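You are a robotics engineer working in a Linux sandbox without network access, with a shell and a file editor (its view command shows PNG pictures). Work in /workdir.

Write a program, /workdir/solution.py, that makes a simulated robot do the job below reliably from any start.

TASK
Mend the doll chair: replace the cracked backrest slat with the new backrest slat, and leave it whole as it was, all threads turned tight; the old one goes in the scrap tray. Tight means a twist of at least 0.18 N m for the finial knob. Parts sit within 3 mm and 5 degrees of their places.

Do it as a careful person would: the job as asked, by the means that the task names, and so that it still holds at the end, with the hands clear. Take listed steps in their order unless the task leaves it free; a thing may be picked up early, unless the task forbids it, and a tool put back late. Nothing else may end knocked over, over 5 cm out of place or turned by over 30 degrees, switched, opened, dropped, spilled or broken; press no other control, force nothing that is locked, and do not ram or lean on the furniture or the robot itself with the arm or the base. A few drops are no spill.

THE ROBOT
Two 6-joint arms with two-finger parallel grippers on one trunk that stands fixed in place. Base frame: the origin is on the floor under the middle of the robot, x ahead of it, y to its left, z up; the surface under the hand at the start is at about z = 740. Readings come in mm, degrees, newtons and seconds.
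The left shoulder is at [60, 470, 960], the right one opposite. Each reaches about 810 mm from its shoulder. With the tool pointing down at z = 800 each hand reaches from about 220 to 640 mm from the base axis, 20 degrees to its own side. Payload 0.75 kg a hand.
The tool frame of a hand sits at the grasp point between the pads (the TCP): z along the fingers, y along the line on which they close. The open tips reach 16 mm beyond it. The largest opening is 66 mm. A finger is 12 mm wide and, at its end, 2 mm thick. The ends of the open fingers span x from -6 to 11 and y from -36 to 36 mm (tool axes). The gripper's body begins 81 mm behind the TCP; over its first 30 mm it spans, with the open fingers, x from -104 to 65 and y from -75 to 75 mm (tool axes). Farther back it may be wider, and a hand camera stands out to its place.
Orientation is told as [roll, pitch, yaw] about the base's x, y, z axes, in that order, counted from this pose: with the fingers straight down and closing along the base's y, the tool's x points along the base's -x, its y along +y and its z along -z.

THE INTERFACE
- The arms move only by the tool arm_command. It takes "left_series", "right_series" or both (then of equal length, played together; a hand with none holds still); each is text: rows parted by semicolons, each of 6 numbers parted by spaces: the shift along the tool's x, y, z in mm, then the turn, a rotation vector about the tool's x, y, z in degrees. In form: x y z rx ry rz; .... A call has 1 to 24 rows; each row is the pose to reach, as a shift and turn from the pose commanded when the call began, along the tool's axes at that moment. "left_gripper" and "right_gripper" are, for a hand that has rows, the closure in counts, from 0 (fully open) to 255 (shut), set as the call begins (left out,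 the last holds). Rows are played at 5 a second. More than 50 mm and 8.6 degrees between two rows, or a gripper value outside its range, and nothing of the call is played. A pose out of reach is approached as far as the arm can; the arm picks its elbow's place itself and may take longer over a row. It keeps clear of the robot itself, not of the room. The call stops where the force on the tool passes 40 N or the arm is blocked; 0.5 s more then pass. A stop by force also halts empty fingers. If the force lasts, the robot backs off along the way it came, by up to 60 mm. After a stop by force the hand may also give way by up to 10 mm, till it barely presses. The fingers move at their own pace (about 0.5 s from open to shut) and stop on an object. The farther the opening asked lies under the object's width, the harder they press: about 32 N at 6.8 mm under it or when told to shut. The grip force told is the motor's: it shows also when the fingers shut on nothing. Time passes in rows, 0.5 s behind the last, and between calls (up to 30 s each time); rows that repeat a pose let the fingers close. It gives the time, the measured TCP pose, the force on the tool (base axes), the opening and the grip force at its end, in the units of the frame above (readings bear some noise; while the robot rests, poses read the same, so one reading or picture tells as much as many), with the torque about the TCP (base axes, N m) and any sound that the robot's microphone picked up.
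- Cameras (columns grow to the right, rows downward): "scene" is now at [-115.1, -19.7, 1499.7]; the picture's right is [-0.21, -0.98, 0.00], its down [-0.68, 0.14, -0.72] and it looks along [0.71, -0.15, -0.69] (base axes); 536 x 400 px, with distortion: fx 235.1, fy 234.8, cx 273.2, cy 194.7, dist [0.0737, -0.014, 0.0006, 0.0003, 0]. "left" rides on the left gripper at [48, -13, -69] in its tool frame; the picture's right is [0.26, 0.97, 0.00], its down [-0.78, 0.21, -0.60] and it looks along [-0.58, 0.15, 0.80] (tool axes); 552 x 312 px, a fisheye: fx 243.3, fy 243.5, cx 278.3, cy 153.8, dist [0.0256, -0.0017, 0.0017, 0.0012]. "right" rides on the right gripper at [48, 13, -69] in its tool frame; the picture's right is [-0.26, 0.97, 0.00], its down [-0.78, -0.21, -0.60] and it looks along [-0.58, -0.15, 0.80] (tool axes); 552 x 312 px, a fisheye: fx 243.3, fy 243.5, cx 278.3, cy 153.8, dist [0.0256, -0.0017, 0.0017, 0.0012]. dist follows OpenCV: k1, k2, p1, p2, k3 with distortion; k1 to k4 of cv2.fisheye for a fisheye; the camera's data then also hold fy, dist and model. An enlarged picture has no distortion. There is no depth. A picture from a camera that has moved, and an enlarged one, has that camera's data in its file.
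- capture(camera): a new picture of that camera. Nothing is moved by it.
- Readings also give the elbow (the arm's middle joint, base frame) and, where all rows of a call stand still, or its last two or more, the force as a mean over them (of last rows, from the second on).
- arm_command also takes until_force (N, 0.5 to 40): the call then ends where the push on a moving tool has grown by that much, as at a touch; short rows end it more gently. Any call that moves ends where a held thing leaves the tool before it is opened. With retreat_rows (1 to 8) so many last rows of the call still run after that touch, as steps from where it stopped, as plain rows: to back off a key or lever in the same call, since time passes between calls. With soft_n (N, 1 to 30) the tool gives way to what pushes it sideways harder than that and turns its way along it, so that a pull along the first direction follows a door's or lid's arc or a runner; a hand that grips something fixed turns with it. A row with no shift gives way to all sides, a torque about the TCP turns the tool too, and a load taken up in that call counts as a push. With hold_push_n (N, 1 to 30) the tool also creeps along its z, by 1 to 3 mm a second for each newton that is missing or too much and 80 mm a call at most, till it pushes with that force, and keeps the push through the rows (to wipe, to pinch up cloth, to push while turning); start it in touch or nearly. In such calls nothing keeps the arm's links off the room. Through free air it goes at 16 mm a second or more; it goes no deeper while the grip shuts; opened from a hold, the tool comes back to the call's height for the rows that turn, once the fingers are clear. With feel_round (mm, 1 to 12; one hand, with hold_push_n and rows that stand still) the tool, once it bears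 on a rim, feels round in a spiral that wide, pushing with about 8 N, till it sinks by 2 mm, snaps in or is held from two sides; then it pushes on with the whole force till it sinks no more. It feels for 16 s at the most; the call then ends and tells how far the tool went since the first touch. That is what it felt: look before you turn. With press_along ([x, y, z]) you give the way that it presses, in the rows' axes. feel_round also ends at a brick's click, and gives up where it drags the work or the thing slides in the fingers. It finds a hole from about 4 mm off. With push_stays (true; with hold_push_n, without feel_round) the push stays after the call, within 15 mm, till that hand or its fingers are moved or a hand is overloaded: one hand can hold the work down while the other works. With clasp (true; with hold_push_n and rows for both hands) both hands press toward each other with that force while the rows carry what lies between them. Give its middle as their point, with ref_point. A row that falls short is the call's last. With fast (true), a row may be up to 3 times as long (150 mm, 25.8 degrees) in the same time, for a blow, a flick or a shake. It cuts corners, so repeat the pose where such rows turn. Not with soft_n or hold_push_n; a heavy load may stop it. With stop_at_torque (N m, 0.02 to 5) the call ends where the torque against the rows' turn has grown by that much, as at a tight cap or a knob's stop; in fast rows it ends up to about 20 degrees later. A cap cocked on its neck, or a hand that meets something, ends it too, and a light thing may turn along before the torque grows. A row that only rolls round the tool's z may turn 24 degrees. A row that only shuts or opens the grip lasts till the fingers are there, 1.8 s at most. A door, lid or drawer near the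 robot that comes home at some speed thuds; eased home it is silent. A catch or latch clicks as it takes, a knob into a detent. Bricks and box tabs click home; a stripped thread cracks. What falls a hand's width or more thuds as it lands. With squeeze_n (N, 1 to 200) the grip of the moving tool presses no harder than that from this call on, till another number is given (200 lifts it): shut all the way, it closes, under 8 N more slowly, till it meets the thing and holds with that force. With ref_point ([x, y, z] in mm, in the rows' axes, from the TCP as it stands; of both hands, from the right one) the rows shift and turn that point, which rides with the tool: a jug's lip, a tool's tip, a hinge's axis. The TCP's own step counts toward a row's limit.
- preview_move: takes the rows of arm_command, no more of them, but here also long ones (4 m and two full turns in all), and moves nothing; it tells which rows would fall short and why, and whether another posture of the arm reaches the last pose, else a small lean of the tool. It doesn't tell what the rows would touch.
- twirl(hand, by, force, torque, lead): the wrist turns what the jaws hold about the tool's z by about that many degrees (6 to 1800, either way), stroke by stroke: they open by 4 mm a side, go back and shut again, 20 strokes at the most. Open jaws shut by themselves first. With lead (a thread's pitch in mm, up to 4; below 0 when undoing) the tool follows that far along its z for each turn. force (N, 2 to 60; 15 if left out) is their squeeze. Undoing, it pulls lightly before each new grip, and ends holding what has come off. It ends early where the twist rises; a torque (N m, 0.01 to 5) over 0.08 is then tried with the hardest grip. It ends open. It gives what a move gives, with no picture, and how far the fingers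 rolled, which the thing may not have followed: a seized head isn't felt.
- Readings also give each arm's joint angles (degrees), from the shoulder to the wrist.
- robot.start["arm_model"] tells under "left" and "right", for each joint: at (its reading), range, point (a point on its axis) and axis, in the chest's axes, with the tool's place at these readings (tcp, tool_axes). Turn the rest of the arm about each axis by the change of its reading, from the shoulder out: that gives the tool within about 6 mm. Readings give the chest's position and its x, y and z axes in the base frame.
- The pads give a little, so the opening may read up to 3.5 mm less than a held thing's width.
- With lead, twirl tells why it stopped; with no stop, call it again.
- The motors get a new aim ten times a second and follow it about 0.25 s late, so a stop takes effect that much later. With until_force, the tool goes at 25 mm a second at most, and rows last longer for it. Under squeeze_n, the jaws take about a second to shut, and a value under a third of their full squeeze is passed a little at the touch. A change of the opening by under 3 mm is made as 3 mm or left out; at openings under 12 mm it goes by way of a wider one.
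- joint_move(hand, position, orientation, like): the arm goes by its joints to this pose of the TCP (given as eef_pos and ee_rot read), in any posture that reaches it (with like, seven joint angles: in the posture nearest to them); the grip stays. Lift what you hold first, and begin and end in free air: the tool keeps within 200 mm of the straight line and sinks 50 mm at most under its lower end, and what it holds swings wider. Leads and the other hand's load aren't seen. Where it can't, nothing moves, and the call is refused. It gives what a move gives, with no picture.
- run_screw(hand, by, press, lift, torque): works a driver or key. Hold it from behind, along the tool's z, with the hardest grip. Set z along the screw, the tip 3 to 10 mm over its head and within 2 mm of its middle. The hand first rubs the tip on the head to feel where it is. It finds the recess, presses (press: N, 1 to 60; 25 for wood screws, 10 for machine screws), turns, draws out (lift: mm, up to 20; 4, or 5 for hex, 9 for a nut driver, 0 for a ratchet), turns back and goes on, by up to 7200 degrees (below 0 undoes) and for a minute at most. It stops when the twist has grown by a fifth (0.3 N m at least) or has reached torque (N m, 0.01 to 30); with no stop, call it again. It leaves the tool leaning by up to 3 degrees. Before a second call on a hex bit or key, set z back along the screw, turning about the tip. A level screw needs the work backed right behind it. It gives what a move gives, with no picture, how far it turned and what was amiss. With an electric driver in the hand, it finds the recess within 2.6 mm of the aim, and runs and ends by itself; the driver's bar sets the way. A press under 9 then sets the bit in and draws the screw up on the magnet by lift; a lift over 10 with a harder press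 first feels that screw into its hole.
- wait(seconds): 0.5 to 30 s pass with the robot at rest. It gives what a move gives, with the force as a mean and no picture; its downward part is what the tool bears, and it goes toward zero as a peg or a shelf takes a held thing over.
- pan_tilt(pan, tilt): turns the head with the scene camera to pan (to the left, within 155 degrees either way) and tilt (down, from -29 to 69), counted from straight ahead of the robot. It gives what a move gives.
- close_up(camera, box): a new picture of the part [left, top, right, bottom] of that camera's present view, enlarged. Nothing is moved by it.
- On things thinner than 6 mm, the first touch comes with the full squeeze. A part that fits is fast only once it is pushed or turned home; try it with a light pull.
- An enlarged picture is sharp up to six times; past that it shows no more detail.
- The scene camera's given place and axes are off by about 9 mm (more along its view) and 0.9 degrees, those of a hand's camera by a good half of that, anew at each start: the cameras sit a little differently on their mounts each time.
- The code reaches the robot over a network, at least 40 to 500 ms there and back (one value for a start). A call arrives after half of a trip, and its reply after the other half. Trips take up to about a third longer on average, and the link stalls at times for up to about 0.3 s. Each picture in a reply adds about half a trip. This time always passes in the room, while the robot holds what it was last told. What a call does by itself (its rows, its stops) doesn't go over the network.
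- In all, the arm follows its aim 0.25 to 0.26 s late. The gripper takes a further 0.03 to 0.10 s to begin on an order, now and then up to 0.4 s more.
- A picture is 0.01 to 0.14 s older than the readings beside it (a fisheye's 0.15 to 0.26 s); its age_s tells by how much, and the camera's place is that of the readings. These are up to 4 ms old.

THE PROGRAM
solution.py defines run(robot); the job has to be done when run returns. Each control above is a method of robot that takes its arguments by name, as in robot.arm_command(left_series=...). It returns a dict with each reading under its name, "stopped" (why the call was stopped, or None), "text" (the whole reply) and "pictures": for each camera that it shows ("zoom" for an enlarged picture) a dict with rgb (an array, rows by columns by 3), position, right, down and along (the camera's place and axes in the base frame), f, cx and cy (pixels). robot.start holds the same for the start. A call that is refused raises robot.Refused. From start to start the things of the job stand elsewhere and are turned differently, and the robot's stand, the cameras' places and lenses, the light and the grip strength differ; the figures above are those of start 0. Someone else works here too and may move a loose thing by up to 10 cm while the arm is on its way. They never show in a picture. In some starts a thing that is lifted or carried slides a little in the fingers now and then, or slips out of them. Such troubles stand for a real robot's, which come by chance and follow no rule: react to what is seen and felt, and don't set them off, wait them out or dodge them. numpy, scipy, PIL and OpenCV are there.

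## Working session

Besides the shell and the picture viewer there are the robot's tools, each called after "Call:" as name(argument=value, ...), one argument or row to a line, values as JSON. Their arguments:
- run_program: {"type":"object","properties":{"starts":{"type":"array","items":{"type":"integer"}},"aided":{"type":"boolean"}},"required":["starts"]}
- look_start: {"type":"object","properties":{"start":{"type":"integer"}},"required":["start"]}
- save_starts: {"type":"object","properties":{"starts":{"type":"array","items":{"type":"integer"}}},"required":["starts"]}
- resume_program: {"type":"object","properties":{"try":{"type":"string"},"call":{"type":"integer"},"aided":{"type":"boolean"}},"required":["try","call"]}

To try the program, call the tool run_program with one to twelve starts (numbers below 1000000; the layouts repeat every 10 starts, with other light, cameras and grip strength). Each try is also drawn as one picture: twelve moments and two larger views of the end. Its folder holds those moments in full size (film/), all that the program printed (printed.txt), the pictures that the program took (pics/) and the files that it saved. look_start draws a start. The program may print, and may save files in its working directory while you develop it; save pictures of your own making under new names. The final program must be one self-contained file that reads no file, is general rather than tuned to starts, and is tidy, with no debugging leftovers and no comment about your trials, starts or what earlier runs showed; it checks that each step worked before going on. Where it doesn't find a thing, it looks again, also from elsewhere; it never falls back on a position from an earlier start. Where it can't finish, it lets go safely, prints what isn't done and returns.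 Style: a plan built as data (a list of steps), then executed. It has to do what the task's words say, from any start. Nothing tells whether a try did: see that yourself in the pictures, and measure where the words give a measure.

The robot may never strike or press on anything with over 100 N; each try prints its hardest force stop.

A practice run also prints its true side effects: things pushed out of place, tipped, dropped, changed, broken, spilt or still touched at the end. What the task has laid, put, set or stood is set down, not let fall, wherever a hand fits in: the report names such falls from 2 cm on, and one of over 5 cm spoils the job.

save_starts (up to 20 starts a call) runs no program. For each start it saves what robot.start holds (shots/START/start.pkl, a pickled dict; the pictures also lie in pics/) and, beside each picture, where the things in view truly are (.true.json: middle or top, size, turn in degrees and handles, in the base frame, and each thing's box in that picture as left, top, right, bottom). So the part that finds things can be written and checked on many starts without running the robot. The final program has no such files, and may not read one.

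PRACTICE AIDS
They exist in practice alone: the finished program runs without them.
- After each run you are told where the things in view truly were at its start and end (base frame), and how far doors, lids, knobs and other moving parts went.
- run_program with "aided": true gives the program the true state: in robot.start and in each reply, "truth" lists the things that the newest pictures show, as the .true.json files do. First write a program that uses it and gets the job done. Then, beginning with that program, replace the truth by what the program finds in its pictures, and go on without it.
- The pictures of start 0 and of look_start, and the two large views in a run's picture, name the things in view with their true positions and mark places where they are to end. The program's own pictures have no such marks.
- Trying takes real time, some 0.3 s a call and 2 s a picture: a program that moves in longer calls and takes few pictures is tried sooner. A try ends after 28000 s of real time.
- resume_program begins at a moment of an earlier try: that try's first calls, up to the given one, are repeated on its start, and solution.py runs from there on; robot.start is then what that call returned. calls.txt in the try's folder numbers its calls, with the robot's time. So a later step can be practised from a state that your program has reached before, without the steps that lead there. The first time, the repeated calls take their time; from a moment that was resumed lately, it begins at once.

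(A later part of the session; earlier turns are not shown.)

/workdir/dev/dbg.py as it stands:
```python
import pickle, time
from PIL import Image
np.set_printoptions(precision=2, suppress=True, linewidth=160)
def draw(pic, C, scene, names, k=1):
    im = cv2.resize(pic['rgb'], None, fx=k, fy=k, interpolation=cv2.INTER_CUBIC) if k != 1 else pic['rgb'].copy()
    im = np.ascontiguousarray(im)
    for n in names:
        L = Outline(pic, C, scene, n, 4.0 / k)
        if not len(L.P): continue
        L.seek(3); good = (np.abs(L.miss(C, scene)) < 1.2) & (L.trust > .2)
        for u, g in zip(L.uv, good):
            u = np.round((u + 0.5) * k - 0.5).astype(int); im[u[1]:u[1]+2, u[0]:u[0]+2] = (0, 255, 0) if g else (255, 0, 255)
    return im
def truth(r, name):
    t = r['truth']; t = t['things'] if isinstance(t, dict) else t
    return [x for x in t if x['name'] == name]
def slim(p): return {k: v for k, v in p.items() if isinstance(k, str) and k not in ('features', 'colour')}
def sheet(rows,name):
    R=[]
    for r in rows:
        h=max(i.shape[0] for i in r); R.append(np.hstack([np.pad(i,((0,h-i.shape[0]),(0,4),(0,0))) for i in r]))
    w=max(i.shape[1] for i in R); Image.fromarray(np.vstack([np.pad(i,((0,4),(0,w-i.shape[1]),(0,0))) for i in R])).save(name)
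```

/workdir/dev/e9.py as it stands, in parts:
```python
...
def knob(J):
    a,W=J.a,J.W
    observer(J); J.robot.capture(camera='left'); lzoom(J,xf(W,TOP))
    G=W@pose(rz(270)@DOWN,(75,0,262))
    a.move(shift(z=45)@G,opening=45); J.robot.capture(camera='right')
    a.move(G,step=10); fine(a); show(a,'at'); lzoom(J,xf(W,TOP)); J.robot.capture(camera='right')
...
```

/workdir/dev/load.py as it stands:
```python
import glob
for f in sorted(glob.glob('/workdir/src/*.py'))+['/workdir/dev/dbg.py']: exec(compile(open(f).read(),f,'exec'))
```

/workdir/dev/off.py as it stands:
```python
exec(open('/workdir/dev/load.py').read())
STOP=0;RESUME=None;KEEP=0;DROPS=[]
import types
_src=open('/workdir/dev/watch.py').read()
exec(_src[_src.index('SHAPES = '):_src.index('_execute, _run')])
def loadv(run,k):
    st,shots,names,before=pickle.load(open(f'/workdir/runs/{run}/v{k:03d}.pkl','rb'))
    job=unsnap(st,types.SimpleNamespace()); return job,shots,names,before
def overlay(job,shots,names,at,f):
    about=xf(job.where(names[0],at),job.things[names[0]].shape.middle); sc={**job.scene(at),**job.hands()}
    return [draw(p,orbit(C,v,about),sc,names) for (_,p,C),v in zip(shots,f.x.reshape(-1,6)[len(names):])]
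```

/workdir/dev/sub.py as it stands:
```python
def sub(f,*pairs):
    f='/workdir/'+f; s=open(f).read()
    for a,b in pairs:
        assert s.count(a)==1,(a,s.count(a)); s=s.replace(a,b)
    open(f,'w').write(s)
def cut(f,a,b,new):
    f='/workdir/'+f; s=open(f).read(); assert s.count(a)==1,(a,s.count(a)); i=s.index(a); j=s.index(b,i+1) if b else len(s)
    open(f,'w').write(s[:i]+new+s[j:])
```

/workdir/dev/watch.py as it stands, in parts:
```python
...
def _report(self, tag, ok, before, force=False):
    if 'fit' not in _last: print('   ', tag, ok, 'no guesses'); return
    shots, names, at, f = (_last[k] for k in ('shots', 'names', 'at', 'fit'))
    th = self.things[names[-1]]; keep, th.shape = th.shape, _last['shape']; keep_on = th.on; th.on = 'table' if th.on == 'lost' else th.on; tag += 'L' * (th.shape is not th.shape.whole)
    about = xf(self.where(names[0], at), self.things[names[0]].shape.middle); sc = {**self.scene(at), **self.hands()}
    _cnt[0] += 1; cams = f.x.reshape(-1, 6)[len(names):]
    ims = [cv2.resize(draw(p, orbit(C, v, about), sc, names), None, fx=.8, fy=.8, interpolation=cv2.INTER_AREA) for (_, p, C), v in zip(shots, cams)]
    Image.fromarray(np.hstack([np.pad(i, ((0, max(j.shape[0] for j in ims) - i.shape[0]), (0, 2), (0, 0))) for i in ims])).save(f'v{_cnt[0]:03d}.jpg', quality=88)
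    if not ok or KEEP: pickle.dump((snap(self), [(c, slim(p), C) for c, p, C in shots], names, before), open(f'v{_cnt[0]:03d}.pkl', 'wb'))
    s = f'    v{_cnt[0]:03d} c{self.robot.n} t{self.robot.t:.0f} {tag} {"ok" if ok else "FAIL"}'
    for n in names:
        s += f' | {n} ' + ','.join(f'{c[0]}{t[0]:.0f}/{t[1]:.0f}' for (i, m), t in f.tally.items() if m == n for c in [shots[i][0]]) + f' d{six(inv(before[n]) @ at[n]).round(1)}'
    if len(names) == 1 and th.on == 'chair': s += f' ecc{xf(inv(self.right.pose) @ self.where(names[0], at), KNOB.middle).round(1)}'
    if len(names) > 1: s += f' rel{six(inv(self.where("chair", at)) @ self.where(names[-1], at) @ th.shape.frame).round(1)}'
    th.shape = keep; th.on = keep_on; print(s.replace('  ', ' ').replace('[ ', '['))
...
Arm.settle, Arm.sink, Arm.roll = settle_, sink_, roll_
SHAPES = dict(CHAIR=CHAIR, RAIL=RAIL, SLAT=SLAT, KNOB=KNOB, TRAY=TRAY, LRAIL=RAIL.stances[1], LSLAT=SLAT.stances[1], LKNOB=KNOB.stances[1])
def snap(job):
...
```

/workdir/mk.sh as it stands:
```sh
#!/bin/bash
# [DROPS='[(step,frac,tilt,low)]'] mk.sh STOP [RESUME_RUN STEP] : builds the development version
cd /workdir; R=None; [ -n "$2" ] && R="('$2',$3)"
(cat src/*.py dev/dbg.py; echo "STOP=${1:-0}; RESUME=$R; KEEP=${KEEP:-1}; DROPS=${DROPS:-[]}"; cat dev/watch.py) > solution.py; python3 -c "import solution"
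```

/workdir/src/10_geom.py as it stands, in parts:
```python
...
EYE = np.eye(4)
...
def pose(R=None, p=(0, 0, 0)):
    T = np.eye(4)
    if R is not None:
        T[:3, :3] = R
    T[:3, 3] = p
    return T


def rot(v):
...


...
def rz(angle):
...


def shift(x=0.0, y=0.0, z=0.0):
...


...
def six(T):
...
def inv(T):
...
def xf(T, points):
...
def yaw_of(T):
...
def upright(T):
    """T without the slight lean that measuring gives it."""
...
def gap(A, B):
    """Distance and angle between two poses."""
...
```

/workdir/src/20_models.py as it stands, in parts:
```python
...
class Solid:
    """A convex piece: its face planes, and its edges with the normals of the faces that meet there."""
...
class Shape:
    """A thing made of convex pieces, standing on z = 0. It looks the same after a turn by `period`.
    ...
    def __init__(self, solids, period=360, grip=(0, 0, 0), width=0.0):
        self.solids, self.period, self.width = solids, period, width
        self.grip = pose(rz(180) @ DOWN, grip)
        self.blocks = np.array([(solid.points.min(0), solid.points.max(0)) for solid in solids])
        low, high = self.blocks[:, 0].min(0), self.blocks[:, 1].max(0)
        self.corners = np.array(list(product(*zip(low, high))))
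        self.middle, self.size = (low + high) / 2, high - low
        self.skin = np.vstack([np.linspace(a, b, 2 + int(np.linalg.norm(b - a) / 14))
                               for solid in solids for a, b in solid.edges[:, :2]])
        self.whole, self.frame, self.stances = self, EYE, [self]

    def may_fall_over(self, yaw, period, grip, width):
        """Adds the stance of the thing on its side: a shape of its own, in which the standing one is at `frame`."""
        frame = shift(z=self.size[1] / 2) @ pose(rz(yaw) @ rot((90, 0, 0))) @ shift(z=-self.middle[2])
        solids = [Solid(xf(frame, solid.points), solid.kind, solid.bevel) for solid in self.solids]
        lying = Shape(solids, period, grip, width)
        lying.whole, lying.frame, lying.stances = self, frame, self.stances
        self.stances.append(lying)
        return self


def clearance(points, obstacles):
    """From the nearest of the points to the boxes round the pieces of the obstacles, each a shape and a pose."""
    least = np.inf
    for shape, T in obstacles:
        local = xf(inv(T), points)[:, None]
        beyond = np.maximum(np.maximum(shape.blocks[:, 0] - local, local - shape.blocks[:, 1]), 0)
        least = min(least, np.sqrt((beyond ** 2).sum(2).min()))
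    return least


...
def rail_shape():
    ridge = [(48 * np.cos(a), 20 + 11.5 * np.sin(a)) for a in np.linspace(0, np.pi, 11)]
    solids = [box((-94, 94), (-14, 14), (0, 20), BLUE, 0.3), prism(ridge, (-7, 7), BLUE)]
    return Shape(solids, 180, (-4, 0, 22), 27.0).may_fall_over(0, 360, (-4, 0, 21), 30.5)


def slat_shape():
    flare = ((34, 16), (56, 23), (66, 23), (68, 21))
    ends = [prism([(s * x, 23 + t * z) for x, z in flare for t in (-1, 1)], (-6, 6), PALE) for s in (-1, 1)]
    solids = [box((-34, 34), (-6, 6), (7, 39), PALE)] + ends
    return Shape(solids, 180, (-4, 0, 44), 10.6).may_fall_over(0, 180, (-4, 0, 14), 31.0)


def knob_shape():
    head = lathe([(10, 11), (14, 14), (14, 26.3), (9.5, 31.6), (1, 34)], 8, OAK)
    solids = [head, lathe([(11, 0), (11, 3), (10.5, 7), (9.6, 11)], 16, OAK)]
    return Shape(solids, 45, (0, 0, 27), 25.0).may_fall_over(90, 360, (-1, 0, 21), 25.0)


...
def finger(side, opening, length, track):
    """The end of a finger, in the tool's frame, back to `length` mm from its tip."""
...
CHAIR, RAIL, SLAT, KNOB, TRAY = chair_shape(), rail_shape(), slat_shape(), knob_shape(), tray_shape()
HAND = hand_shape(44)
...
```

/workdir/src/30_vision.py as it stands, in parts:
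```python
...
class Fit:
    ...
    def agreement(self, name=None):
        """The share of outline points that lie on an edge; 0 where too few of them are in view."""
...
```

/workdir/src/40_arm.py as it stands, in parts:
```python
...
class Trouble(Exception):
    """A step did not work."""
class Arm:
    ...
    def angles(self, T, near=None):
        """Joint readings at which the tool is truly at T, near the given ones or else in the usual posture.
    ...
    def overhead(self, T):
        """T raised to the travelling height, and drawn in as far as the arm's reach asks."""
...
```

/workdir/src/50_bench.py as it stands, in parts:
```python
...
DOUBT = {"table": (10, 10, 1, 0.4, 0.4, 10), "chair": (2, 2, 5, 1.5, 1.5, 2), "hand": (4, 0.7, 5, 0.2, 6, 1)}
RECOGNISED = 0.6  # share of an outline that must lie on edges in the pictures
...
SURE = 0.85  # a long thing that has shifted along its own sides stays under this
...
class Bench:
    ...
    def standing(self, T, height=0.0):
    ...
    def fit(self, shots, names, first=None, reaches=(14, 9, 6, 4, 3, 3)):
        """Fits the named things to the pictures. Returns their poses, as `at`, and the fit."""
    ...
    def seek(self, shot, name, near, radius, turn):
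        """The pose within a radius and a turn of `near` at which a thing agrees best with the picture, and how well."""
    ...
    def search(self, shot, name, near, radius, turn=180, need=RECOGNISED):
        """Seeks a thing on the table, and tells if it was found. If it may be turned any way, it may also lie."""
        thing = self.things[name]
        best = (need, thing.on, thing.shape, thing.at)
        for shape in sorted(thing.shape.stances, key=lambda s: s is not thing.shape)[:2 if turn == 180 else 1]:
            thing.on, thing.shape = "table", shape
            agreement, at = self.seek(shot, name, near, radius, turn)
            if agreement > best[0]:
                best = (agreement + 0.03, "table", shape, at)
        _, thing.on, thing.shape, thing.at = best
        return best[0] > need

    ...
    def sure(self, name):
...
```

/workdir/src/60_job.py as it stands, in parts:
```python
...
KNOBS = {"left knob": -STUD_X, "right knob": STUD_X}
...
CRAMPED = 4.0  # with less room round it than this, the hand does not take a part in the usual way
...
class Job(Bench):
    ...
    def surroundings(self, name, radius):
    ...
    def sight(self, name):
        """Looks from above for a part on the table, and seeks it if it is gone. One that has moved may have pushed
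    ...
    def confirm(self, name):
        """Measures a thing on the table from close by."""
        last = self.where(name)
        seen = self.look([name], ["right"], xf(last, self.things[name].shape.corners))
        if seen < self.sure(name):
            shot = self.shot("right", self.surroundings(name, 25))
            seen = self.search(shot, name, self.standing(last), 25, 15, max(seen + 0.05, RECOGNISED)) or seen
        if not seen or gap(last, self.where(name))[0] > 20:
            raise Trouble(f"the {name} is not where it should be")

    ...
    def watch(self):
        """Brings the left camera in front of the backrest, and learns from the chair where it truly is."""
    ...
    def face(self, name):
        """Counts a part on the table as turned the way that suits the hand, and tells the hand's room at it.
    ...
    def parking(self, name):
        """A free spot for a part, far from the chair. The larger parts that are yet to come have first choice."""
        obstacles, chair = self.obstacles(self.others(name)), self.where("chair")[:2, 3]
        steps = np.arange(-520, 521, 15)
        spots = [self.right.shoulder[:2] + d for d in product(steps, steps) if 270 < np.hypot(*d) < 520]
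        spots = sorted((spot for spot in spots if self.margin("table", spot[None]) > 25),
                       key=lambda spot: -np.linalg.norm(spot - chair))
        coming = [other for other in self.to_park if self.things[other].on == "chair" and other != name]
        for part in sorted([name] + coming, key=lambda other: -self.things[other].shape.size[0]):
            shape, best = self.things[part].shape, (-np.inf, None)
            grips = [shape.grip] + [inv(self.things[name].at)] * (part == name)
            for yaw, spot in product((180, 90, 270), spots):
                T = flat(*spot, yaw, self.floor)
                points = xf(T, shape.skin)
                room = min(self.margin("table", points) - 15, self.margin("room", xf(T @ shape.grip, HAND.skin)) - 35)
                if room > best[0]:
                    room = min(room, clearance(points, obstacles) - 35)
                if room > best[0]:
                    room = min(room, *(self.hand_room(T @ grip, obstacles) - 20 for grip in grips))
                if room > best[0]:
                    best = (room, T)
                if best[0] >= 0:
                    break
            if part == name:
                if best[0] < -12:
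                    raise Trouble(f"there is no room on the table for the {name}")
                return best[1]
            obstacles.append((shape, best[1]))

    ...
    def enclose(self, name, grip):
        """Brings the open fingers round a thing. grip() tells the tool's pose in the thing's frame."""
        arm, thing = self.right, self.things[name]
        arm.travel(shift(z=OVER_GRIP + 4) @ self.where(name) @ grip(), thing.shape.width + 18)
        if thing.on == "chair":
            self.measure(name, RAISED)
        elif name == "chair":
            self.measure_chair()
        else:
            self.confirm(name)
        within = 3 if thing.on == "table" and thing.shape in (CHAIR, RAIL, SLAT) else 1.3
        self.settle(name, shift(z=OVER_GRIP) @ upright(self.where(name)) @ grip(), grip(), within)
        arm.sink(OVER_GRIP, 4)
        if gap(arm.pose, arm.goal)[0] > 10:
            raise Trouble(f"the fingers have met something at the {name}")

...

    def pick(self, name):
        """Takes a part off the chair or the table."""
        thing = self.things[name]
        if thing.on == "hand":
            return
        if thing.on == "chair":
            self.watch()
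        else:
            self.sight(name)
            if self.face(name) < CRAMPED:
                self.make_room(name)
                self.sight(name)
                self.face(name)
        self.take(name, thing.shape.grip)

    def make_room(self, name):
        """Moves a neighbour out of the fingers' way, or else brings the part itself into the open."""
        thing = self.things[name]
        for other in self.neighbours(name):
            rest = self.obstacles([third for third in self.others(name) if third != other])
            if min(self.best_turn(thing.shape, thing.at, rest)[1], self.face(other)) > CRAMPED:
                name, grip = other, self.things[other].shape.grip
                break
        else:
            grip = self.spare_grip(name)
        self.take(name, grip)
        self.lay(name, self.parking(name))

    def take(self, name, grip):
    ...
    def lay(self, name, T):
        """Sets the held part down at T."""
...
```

```bash
cd /workdir; cp -r src src_bak_ctx7; cat > /tmp/e.py <<'EOF'
exec(open('/workdir/dev/sub.py').read())
cut('src/20_models.py','    def may_fall_over','\n\ndef clearance','''    def may_fall_over(self, tip, yaw, period, grip, width):
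        """Adds the stance of the thing when it is tipped by so many degrees: a shape of its own, in which the
        standing one is at `frame`."""
        frame = pose(rz(yaw) @ rot((tip, 0, 0))) @ shift(z=-self.middle[2])
        frame[2, 3] -= min(xf(frame, solid.points)[:, 2].min() for solid in self.solids)
        solids = [Solid(xf(frame, solid.points), solid.kind, solid.bevel) for solid in self.solids]
        fallen = Shape(solids, period, grip, width)
        fallen.whole, fallen.frame, fallen.tip, fallen.stances = self, frame, tip, self.stances
        self.stances.append(fallen)
        return self
''')
sub('src/20_models.py',
 ('self.whole, self.frame, self.stances = self, EYE, [self]','self.whole, self.frame, self.tip, self.stances = self, EYE, 0, [self]'),
 ('27.0).may_fall_over(0, 360,','27.0).may_fall_over(90, 0, 360,'),
 ('10.6).may_fall_over(0, 180,','10.6).may_fall_over(90, 0, 180,'),
 ('''    return Shape(solids, 45, (0, 0, 27), 25.0).may_fall_over(90, 360, (-1, 0, 21), 25.0)
''','''    knob = Shape(solids, 45, (0, 0, 27), 25.0)
    for tip, grip in ((90, (-1, 0, 21)), (128, (-2, 0, 22)), (163, (-3, 0, 22))):  # on a flat, or a facet of its dome
        knob.may_fall_over(tip, 90, 360, grip, 25.0)
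    return knob
'''))
sub('src/50_bench.py',
 ('''If it may be turned any way, it may also lie."""''','''If it may be turned any way, it may have fallen."""'''),
 ('''        for shape in sorted(thing.shape.stances, key=lambda s: s is not thing.shape)[:2 if turn == 180 else 1]:
''','''        for shape in [thing.shape] + [other for other in thing.shape.stances if other is not thing.shape and turn == 180]:
'''))
sub('src/60_job.py',
 ('''        if seen < self.sure(name):
            shot = self.shot("right", self.surroundings(name, 25))
            seen = self.search(shot, name, self.standing(last), 25, 15, max(seen + 0.05, RECOGNISED)) or seen
''','''        if seen < SURE:
            shot, turn = self.shot("right", self.surroundings(name, 25)), 180 if name in KNOBS else 15
            seen = self.search(shot, name, self.standing(last), 25, turn, max(seen + 0.05, RECOGNISED)) or seen
'''),
 ('''        else:
            self.confirm(name)
        within''','''        else:
            shape, last = thing.shape, thing.at
            self.confirm(name)
            if thing.shape is not shape or gap(last, thing.at)[1] > 30:
                raise Trouble(f"the {name} lies otherwise than it seemed from above")
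        within'''),
 ('for yaw, spot in product((180, 90, 270), spots):','for yaw, spot in product((180, 90, 270, 0), spots):'),
 )
cut('src/60_job.py','    def pick(self, name):','    def make_room','''    def pick(self, name):
        """Takes a part off the chair or the table. A knob that is found on its head is first turned over."""
        thing = self.things[name]
        for _ in thing.shape.stances:
            if thing.on == "chair":
                self.watch()
                self.take(name, thing.shape.grip)
            elif thing.on != "hand":
                self.sight(name)
                if self.face(name) < CRAMPED:
                    self.make_room(name)
                    self.sight(name)
                    self.face(name)
                self.take(name, thing.shape.grip)
            if thing.shape.tip <= 90:
                return
            self.turn_over(name)
        raise Trouble(f"the {name} stays on its head")

    def turn_over(self, name):
        """Lays the held part down with the hand leaning, in the stance that is next less tipped."""
        thing = self.things[name]
        stance = thing.shape.stances[thing.shape.stances.index(thing.shape) - 1]
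        thing.shape, thing.at = stance, thing.at @ thing.shape.frame @ inv(stance.frame)
        self.lay(name, self.parking(name))

''')
sub('dev/watch.py',("LKNOB=KNOB.stances[1])","LKNOB=KNOB.stances[1], MKNOB=KNOB.stances[2], UKNOB=KNOB.stances[3])"),
 ("tag += 'L' * (th.shape is not th.shape.whole)","tag += f'L{th.shape.tip}' * (th.shape is not th.shape.whole)"))
EOF
python3 /tmp/e.py; awk 'length>120{print FILENAME": "FNR}' src/*.py
cat > dev/i1.py <<'EOF'
exec(open('/workdir/dev/off.py').read())
print([ (s.tip, s.frame[:3,3].round(2)) for s in KNOB.stances+RAIL.stances+SLAT.stances])
for k in (5,8,11,14,17,10,13,16,19,22):
    job,shots,names,before=loadv('036_start58',k); n=names[0]; th=job.things[n]; th.on='table'
    near=job.standing(before[n]); out=f'{k} '
    for s in KNOB.stances:
        th.shape=s; t=time.time(); a,T=job.seek(shots[0],n,near,140 if k==5 else 25,180)
        out+=f'| {s.tip}: {a:.2f} '+(f'{T[:2,3].round()} y{yaw_of(T):.0f}' if T is not None else '')+f' {time.time()-t:.1f}s '
    print(out)
EOF
python3 dev/i1.py
```

```text
src/50_bench.py: 164
[(0, array([0., 0., 0.])), (90, array([-17.  ,   0.  ,  12.93])), (128, array([-13.4 ,   0.  ,  26.38])), (163, array([-4.97,  0.  , 32.79])), (0, array([0., 0., 0.])), (90, array([ 0.  , 15.75, 14.  ])), (0, array([0., 0., 0.])), (90, array([ 0., 23.,  6.]))]
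5 | 0: 0.58 [ 446. -502.] y-179 0.3s | 90: 0.39 [ 450. -500.] y-138 0.4s | 128: 0.46 [ 444. -505.] y53 0.3s | 163: 0.72 [ 446. -502.] y1 0.3s 
8 | 0: 0.72 [ 445. -502.] y-176 0.1s | 90: 0.50 [ 443. -502.] y-3 0.1s | 128: 0.49 [ 444. -501.] y-14 0.1s | 163: 0.67 [ 445. -502.] y3 0.1s 
11 | 0: 0.72 [ 445. -502.] y-178 0.1s | 90: 0.46 [ 448. -505.] y125 0.1s | 128: 0.43 [ 444. -501.] y-14 0.1s | 163: 0.72 [ 445. -502.] y2 0.1s 
14 | 0: 0.71 [ 445. -502.] y-179 0.1s | 90: 0.46 [ 443. -501.] y-25 0.1s | 128: 0.54 [ 443. -501.] y-14 0.1s | 163: 0.68 [ 445. -503.] y3 0.1s 
17 | 0: 0.75 [ 444. -502.] y174 0.1s | 90: 0.45 [ 448. -505.] y127 0.1s | 128: 0.54 [ 443. -501.] y-16 0.1s | 163: 0.74 [ 445. -503.] y3 0.1s 
10 | 0: 0.37 [ 445. -502.] y180 0.1s | 90: 0.36 [ 450. -502.] y-167 0.2s | 128: 0.28 [ 449. -503.] y172 0.2s | 163: 0.74 [ 445. -502.] y1 0.2s 
13 | 0: 0.35 [ 445. -502.] y-179 0.1s | 90: 0.33 [ 450. -502.] y-170 0.2s | 128: 0.30 [ 449. -504.] y170 0.2s | 163: 0.71 [ 445. -502.] y1 0.2s 
16 | 0: 0.37 [ 445. -502.] y179 0.1s | 90: 0.36 [ 450. -502.] y-170 0.2s | 128: 0.26 [ 449. -504.] y160 0.2s | 163: 0.72 [ 445. -502.] y0 0.2s 
19 | 0: 0.34 [ 445. -502.] y-179 0.1s | 90: 0.34 [ 449. -502.] y-168 0.2s | 128: 0.43 [ 448. -501.] y-124 0.2s | 163: 0.61 [ 445. -502.] y1 0.2s 
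22 | 0: 0.34 [ 445. -502.] y-179 0.1s | 90: 0.39 [ 447. -500.] y-90 0.2s | 128: 0.39 [ 447. -501.] y-92 0.2s | 163: 0.66 [ 445. -502.] y1 0.2s 
```

```bash
cd /workdir; cat > dev/i2.py <<'EOF'
exec(open('/workdir/dev/off.py').read())
ims=[]
for k in (10,13,16,19,22):
    job,shots,names,before=loadv('036_start58',k); n=names[0]; th=job.things[n]; th.on='table'
    near=job.standing(before[n]); th.shape=KNOB.stances[3]
    a,T=job.seek(shots[0],n,near,25,180); th.at=T
    for d in ((10,10,1,.4,.4,10),(10,10,3,.4,6,10),(10,10,3,6,6,10)):
        DOUBT['table']=d
        at,f=job.fit(shots,[n],None); print(k,round(f.agreement(),2),six(inv(upright(job.standing(at[n])))@at[n]).round(1),end=' | ')
        if k in (10,19) and d[3]==.4: ims+=overlay(job,shots,[n],at,f)
    DOUBT['table']=(10,10,1,.4,.4,10); print()
Image.fromarray(np.hstack([cv2.resize(i,(450,450)) for i in ims])).save('pics/s.png')
EOF
python3 dev/i2.py
```

```text
10 0.73 [ 0.   0.   0.3 -0.  -0.5 -0. ] | 10 0.78 [ 0.   0.   0.5  0.2 -2.7  0. ] | 10 0.76 [ 0.   0.   0.3  0.5 -2.7  0. ] | 
13 0.76 [ 0.   0.   0.3 -0.  -1.1 -0. ] | 13 0.79 [ 0.   0.   0.8  0.  -2.6  0. ] | 13 0.8 [ 0.   0.   0.7  0.1 -2.6  0. ] | 
16 0.73 [ 0.   0.   0.6 -0.1 -0.9 -0. ] | 16 0.74 [ 0.   0.   0.9 -0.1 -2.8 -0. ] | 16 0.74 [ 0.   0.   0.9 -0.1 -2.8 -0. ] | 
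19 0.66 [ 0.   0.   0.5 -0.2 -0.5 -0. ] | 19 0.74 [ 0.   0.   0.7  0.  -3.   0. ] | 19 0.74 [ 0.   0.   0.6  0.2 -3.   0. ] | 
22 0.67 [ 0.   0.   0.8 -0.2 -0.7 -0. ] | 22 0.69 [ 0.   0.   1.  -0.2 -2.8 -0. ] | 22 0.69 [ 0.   0.   1.1 -0.2 -2.8 -0. ] | 
```

View /workdir/pics/s.png

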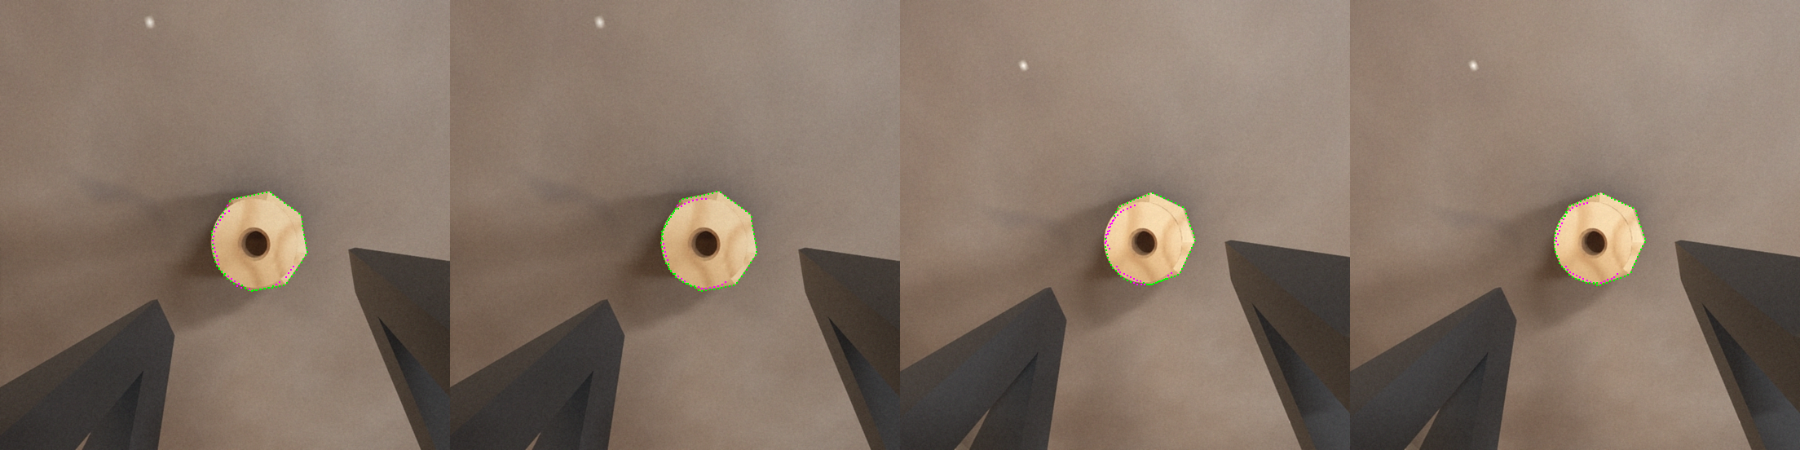

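```bash
cd /workdir; cat > /tmp/e.py <<'EOF'
exec(open('/workdir/dev/sub.py').read())
sub('src/20_models.py',('(163, (-3, 0, 22))','(160, (-3, 0, 22))'))
sub('src/50_bench.py',
 ('''        for shape in [thing.shape] + [other for other in thing.shape.stances if other is not thing.shape and turn == 180]:
''','''        for shape in sorted(thing.shape.stances, key=lambda s: s is not thing.shape)[:None if turn == 180 else 1]:
'''))
EOF
python3 /tmp/e.py; awk 'length>120{print FILENAME": "FNR}' src/*.py; python3 dev/i1.py | cut -c1-200; cat > dev/i3.py <<'EOF'
exec(open('/workdir/dev/off.py').read())
job,shots,names,before=loadv('036_start58',10); n=names[0]; th=job.things[n]
for k in (3,2):
    th.shape=KNOB.stances[k]; th.on='hand'; th.at=inv(th.shape.grip)
    st=KNOB.stances[k-1]; th.shape,th.at=st,th.at@th.shape.frame@inv(st.frame)
    t=time.time(); P=job.parking(n); G=P@inv(th.at)
    tips=xf(G,np.vstack([finger(s,25,20,False).points for s in (-1,1)]))
    print(k,P[:3,3].round(),yaw_of(P),G[:3,2].round(2),'tips',(tips[:,2].min()-job.floor).round(1),'hand',(xf(G,HAND.skin)[:,2].min()-job.floor).round(1),job.right.angles(G),job.right.angles(job.right.overhead(G)),time.time()-t)
EOF
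python3 dev/i3.py; ./mk.sh 17 035_start58 14
```

```text
[(0, array([0., 0., 0.])), (90, array([-17.  ,   0.  ,  12.93])), (128, array([-13.4 ,   0.  ,  26.38])), (160, array([-5.81,  0.  , 32.7 ])), (0, array([0., 0., 0.])), (90, array([ 0.  , 15.75, 14.  
5 | 0: 0.58 [ 446. -502.] y-179 0.3s | 90: 0.39 [ 450. -500.] y-138 0.4s | 128: 0.46 [ 444. -505.] y53 0.3s | 160: 0.74 [ 446. -502.] y-0 0.2s 
8 | 0: 0.72 [ 445. -502.] y-176 0.1s | 90: 0.50 [ 443. -502.] y-3 0.1s | 128: 0.49 [ 444. -501.] y-14 0.1s | 160: 0.82 [ 446. -502.] y2 0.1s 
11 | 0: 0.72 [ 445. -502.] y-178 0.1s | 90: 0.46 [ 448. -505.] y125 0.1s | 128: 0.43 [ 444. -501.] y-14 0.1s | 160: 0.87 [ 445. -502.] y1 0.1s 
14 | 0: 0.71 [ 445. -502.] y-179 0.1s | 90: 0.46 [ 443. -501.] y-25 0.1s | 128: 0.54 [ 443. -501.] y-14 0.1s | 160: 0.81 [ 445. -502.] y2 0.1s 
17 | 0: 0.75 [ 444. -502.] y174 0.1s | 90: 0.45 [ 448. -505.] y127 0.1s | 128: 0.54 [ 443. -501.] y-16 0.1s | 160: 0.79 [ 445. -502.] y1 0.1s 
10 | 0: 0.37 [ 445. -502.] y180 0.1s | 90: 0.36 [ 450. -502.] y-167 0.2s | 128: 0.28 [ 449. -503.] y172 0.1s | 160: 0.78 [ 445. -502.] y1 0.2s 
13 | 0: 0.35 [ 445. -502.] y-179 0.1s | 90: 0.33 [ 450. -502.] y-170 0.2s | 128: 0.30 [ 449. -504.] y170 0.2s | 160: 0.78 [ 445. -502.] y1 0.2s 
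16 | 0: 0.37 [ 445. -502.] y179 0.1s | 90: 0.36 [ 450. -502.] y-170 0.2s | 128: 0.26 [ 449. -504.] y160 0.2s | 160: 0.74 [ 445. -502.] y1 0.2s 
19 | 0: 0.34 [ 445. -502.] y-179 0.1s | 90: 0.34 [ 449. -502.] y-168 0.2s | 128: 0.43 [ 448. -501.] y-124 0.2s | 160: 0.74 [ 445. -502.] y1 0.2s 
22 | 0: 0.34 [ 445. -502.] y-179 0.1s | 90: 0.39 [ 447. -500.] y-90 0.2s | 128: 0.39 [ 447. -501.] y-92 0.2s | 160: 0.69 [ 445. -502.] y1 0.2s 
3 [ 335. -450.  739.] 90.0 [ 0.    0.53 -0.85] tips 4.0 hand 4.0 [-18.35  24.72 134.04  48.19  44.79  31.27] [-18.35 -13.01 110.04  31.14  95.2   71.75] 1.3725144863128662
2 [ 305. -345.  739.] 90.0 [ 0.    0.62 -0.79] tips 2.6 hand 2.6 [ -0.78  24.9  142.94  74.99  41.42  20.31] [ -0.77 -21.24 119.76  39.14  85.42  85.17] 1.8362505435943604
```

Call:
resume_program(
  try="035_start58",
  call=326,
)

```text
start 58: the program ran to its end; ended at 782 s after 126 calls; force stops 0; side effects: doll frame is still touched; picture: runs/037_start58/film.png
truly, at the start (base frame, mm): doll chair middle [412.0, -93.0, 864.0], turned -107.0 degrees; backrest slat middle [309.0, -315.0, 763.0], turned -96.0 degrees; backrest slat middle [474.0, -112.0, 937.0], turned -107.0 degrees; crest rail middle [474.0, -112.0, 977.0], turned -107.0 degrees; finial knob middle [495.0, -40.0, 998.0], turned -107.0 degrees; finial knob middle [452.0, -183.0, 998.0], turned -107.0 degrees; cracked backrest slat middle [474.0, -112.0, 891.0], turned -107.0 degrees; doll scrap top [477.0, -303.0, 744.0], turned -98.0 degrees; long spacer middle [346.0, 444.0, 750.0], turned 1.0 degrees; long spacer middle [348.0, 373.0, 750.0], turned -180.0 degrees; scrap tray middle [477.0, -303.0, 755.0], turned -98.0 degrees; short spacer middle [322.0,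 302.0, 750.0], turned 0.0 degrees; long spacer middle [482.0, 443.0, 750.0], turned 179.0 degrees
truly, at the end (base frame, mm): doll chair middle [402.0, -78.0, 864.0], turned 164.0 degrees; backrest slat middle [385.0, -139.0, 891.0], turned 164.0 degrees; backrest slat middle [386.0, -140.0, 937.0], turned 164.0 degrees; crest rail middle [385.0, -139.0, 977.0], turned 164.0 degrees; finial knob middle [457.0, -160.0, 1003.0], turned 143.0 degrees; finial knob middle [313.0, -119.0, 998.0], turned 79.0 degrees; cracked backrest slat middle [475.0, -299.0, 767.0], turned 172.0 degrees; scrap tray middle [477.0, -303.0, 755.0], turned -98.0 degrees; short spacer middle [414.0, 301.0, 750.0], turned 2.0 degrees; short spacer middle [506.0, 302.0, 750.0], turned -1.0 degrees; short spacer middle [322.0, 302.0, 750.0], turned 0.0 degrees; short spacer middle [596.0, 301.0, 750.0], turned -2.0 degrees; leaflet middle [748.0, -288.0, 873.0], turned -82.0 degrees; long spacer middle [484.0, 372.0, 750.0], turned -1.0 degrees; long spacer middle [348.0, 373.0, 750.0], turned -180.0 degrees
steps 17
```

```bash
cd /workdir; cut -c1-200 runs/037_start58/dev.txt | head -70
```

```text
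  v001 c328 t573 search15 ok | right knob r30/36 d[-0.2 -0.1 0.7 -0.2 0.  0.2]
  v002 c331 t577 look ok | right knob r66/77 d[0.3 -0.1 -0.5 0. -0.1 0.2]
     settle 2 [ 0.1 -0.1  0.7  0.3  0.1 -0.1];     sink [ 0.6  0.9 -0.3  0.4  0.1 -0.2] F [0.4, -0.3, 0.4]
  v003 c342 t597 look ok | chair r54/64,s110/133,l91/93 d[0.3 0.2 -0.4 -0.  0.  0. ] | right knob r51/55,s14/15,l21/26 d[1.8 0.1 -0.2 -0.1 -1.2 -1. ] rel[77.5 -2.6 278.5  0.2 -0.6 -0.3]
     settle 4 [ 0.2 -0.1  1.3  0.1 -0.1 -0.1];     sink [ 0.  -0.   1.1  0.1 -0.1 -0.1] F [-0.2, -0.2, 0.7]
  v004 c350 t607 look ok | chair r55/64,s105/123,l89/92 d[0.  0.3 0.1 0.1 -0. -0. ] | right knob r49/55,s10/13,l27/29 d[0.  0. -0. -0.1 0.4 0.2] rel[75.  -0.1 253.9 -0.2  0.5  0.1]
     sink [-0.1  0.2  2.2  0.1 -0.1 -0.1] F [1.9, 0.1, 8.7]
  v005 c354 t609 look ok | chair r64/64,s102/123,l91/91 d[0.4 -0.3 -0.2 -0. -0. -0.1] | right knob r51/54,s12/13,l26/29 d[0.3 0.1 -0.1 0. -1.3 0.2] rel[75.1  0. 247.  -0.1 -0.8  0.4]
 r90:T0.08,o24.8  v006 c360 t627 look ok | right knob r61/72 d[0.9 -0.9 0. -0. -0.4 4.2] ecc[0.7 0.8 5.8]
 r315:T0.09,o24.8  v007 c365 t635 look ok | chair r59/59,s113/119 d[-0.6 -1.2 -0.4 -0.1 0. -0.2] | right knob r50/60,s18/18 d[0.3 -0.3 0.8 0. -0.2 0.9] rel[74.7 -0.3 246.7 -0.2 -0.2 -87.5]

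== step 15 call 365 t 635 real 84 done: put the right knob back
  v008 c369 t640 look ok | chair r56/56,s118/127 d[-0.1 0.9 -0.2 -0. -0. -0.1] | right knob r62/74,s28/28 d[-0.1 0.6 0.  0.3 0.1 -0.4] rel[75.3 -0.2 246.7  0.1 -0.3 -87.9]
     settle 1 [-0.1  0.2  1.3  0.1 -0.1 -0.1];     sink [-0.7  0.7  1.8  0.2 -0.2  0. ] F [-0.6, 1.2, 2.1]
  v009 c374 t649 look ok | right knob r60/72 d[0.5 -0.3 0.5 -0.1 -0.2 3.7] ecc[0.4 0.2 8. ]
 r315:T0.09,o24.8  v010 c377 t658 look ok | right knob r63/71 d[0.7 0.3 0.6 -0. -0.3 1.3] ecc[0.6 -0.3 8.2]
 r315:T0.08,o24.8  v011 c380 t666 look ok | right knob r61/72 d[1.1 -0.2 0.7 -0.1 -0.2 2.7] ecc[1.1 0.1 8.5]
 r315:T0.08,o24.8  v012 c383 t674 look ok | right knob r60/72 d[0.8 0.4 0.7 0.1 -0.3 6.2] ecc[0.8 -0.4 9.1]
 r315:T0.05,o24.8  v013 c386 t683 look ok | right knob r60/72 d[0.9 0.  0.9 -0.1 -0.3 4.9] ecc[0.8 -0.1 9.7]
 r315:T0.13,o24.8  v014 c389 t691 look ok | right knob r61/71 d[1. -0.  0.9 -0.1 -0.5 5.1] ecc[0.9 -0.1 10.5]
 r90:T0.08,o24.8  v015 c392 t695 look ok | right knob r61/72 d[0.9 0.3 0.9 0. -0.3 6.2] ecc[0.8 -0.4 10.8]
 r3:T0.09 r3:T0.08 r15:T0.06 r15:T0.04 r15:T0.06 r15:T0.08 r15:T0.05 r15:T0.18 r3:T0.2 r3:T0.24 r3:T0.26 r3:T0.26 r3:T0.36 r2:T0.35    sight left 0.84
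  v016 c414 t717 look ok | chair r86/92,s121/135,l92/109 d[0.2 1.3 -0.6 0.1 -0.  0.4] | right knob r37/46,s20/21,l38/42 d[-0.  0.2 0.2 -0.1 -0.4 0.8] rel[74.8 -0.1 241.2  0.3 -0.3 116.4]

== step 16 call 414 t 717 real 388 done: tighten the right knob
  v017 c416 t722 search15 ok | left knob r27/33 d[-0.3 0.3 0.6 -0.1 0.1 0.4]
  v018 c419 t726 look ok | left knob r65/76 d[0.5 -0.3 -0.3 -0. -0.1 -0.4]
     settle 3 [-0.1 -0.3  0.1 -0.  -0.2  0. ];     sink [ 0.7  0.9  0.3  0.  -0.2  0.1] F [0.5, -0.6, 1.2]
  v019 c431 t748 look ok | chair r15/15,s136/140,l79/90 d[0.5 -0.7 1.  0.  0. -0.1] | left knob r47/55,s19/21,l31/37 d[2.  0.1 -2.4 -0. -1.6 -0.1] rel[-74.1 -2.8 266.5  0.4 -1.8  0.2]
     settle 2 [ 0.3 -0.5 -0.4  0.   0.1 -0.2];     sink [-0.6  0.1 -0.4  0.1  0.1 -0.2] F [6.3, 4.4, 1.3]
  v020 c437 t754 look ok | chair r8/8,s145/148,l86/101 d[-0.  0.2 -0.1 -0.  0. -0. ] | left knob r46/55,s22/22,l23/36 d[0. -0.  0.1 -0. -0. -0.3] rel[-74.4 -0.3 252.8  0.1 -0.1 -0.4]
     sink [ 0.1 -0.4  1.9  0.2 -0.2 -0.1] F [7.3, 4.7, 3.8]
  v021 c441 t756 look ok | chair r8/8,s141/147,l91/106 d[0.2 0.1 0.2 -0.1 -0.1 0. ] | left knob r42/52,s21/22,l25/36 d[0.2 0. -0.1 0. -0.7 0.6] rel[-75.1 -0.3 246.9 -0.  -0.5  0.2]
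 r90:T0.07,o24.8  v022 c447 t774 look ok | left knob r39/44 d[2.5 -0.8 -0.1 -0.2 -0.6 1.3] ecc[2.  0.7 11. ]
 r270:T0.06,o24.8  v023 c452 t782 look ok | chair r65/74,s120/136 d[-0.1 3.  0.1 0.1 -0.1 -1.1] | left knob r47/60,s29/29 d[0.4 -0.2 0.8 -0.1 -0.1 1.1] rel[-75.2 -0.4 246.8 -0.2 -0. -88.7]

== step 17 call 452 t 782 real 531 
```

View /workdir/runs/037_start58/film.png

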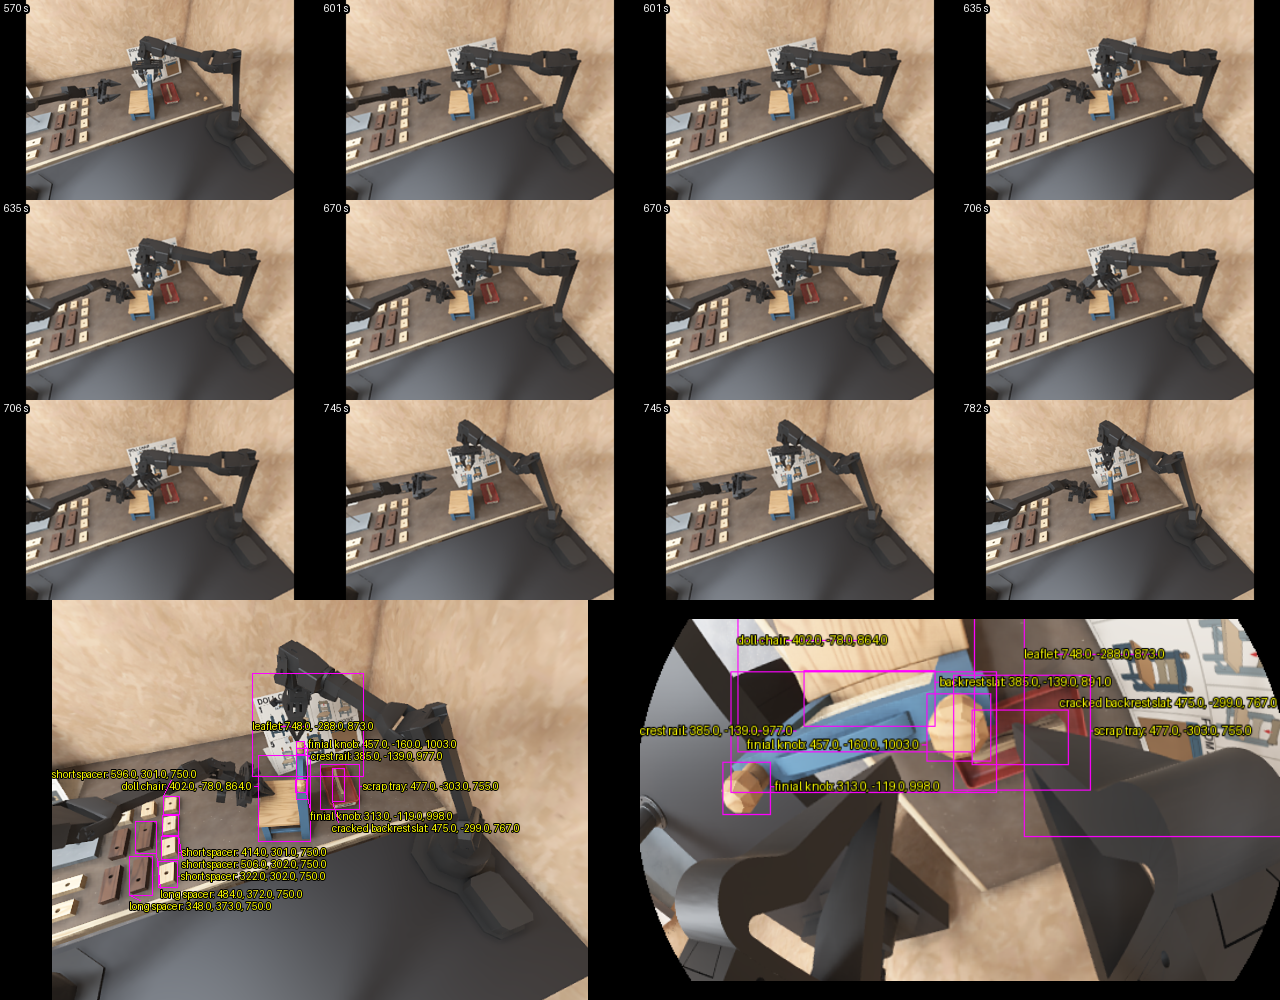

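```bash
cd /workdir; python3 - <<'EOF'
import pickle
st=pickle.load(open('runs/036_start58/v005.pkl','rb'))[0]
print(st['n'], st['things']['right knob'][:2])
pickle.dump(st,open('runs/036_start58/step14.pkl','wb'))
EOF
sed -n '350,358p' runs/036_start58/calls.txt | cut -c1-150; head -3 runs/036_start58/calls.txt | cut -c1-150; ./mk.sh 15 036_start58 14
```

```text
355 ('KNOB', 'table')
350 610.7 s close_up
351 610.9 s close_up
352 611.0 s close_up
353 611.0 s close_up
354 615.7 s arm_command
355 615.8 s close_up
356 617.9 s arm_command
357 618.0 s close_up
358 622.5 s arm_command
1 1.6 s arm_command
2 2.7 s pan_tilt
3 2.7 s capture
```

Call:
resume_program(
  try="036_start58",
  call=355,
)

```text
start 58: the program ran to its end; ended at 1082 s after 130 calls; force stops 0; side effects: none; picture: runs/038_start58/film.png
truly, at the start (base frame, mm): doll chair middle [412.0, -93.0, 864.0], turned -107.0 degrees; backrest slat middle [309.0, -315.0, 763.0], turned -96.0 degrees; backrest slat middle [474.0, -112.0, 937.0], turned -107.0 degrees; crest rail middle [474.0, -112.0, 977.0], turned -107.0 degrees; finial knob middle [495.0, -40.0, 998.0], turned -107.0 degrees; finial knob middle [452.0, -183.0, 998.0], turned -107.0 degrees; cracked backrest slat middle [474.0, -112.0, 891.0], turned -107.0 degrees; doll scrap top [477.0, -303.0, 744.0], turned -98.0 degrees; long spacer middle [346.0, 444.0, 750.0], turned 1.0 degrees; long spacer middle [348.0, 373.0, 750.0], turned -180.0 degrees; scrap tray middle [477.0, -303.0, 755.0], turned -98.0 degrees; short spacer middle [322.0, 302.0, 750.0], turned 0.0 degrees; long spacer middle [482.0, 443.0, 750.0], turned 179.0 degrees
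truly, at the end (base frame, mm): doll chair middle [402.0, -74.0, 864.0], turned 165.0 degrees; backrest slat middle [387.0, -136.0, 891.0], turned 166.0 degrees; backrest slat middle [387.0, -136.0, 937.0], turned 165.0 degrees; crest rail middle [386.0, -136.0, 977.0], turned 166.0 degrees; finial knob middle [329.0, -537.0, 757.0], turned 157.0 degrees; finial knob middle [337.0, -95.0, 859.0], turned -138.0 degrees; cracked backrest slat middle [475.0, -299.0, 767.0], turned 172.0 degrees; doll scrap top [477.0, -303.0, 744.0], turned -98.0 degrees; long spacer middle [348.0, 373.0, 750.0], turned -180.0 degrees; short spacer middle [322.0, 302.0, 750.0], turned 0.0 degrees; long spacer middle [346.0, 444.0, 750.0], turned 1.0 degrees; short spacer middle [414.0, 301.0, 750.0], turned 2.0 degrees; scrap tray middle [477.0, -303.0, 755.0], turned -98.0 degrees; long spacer middle [484.0, 372.0, 750.0], turned -1.0 degrees; long spacer middle [482.0, 443.0, 750.0], turned 179.0 degrees; short spacer middle [506.0, 302.0, 750.0], turned -1.0 degrees
steps 14
```

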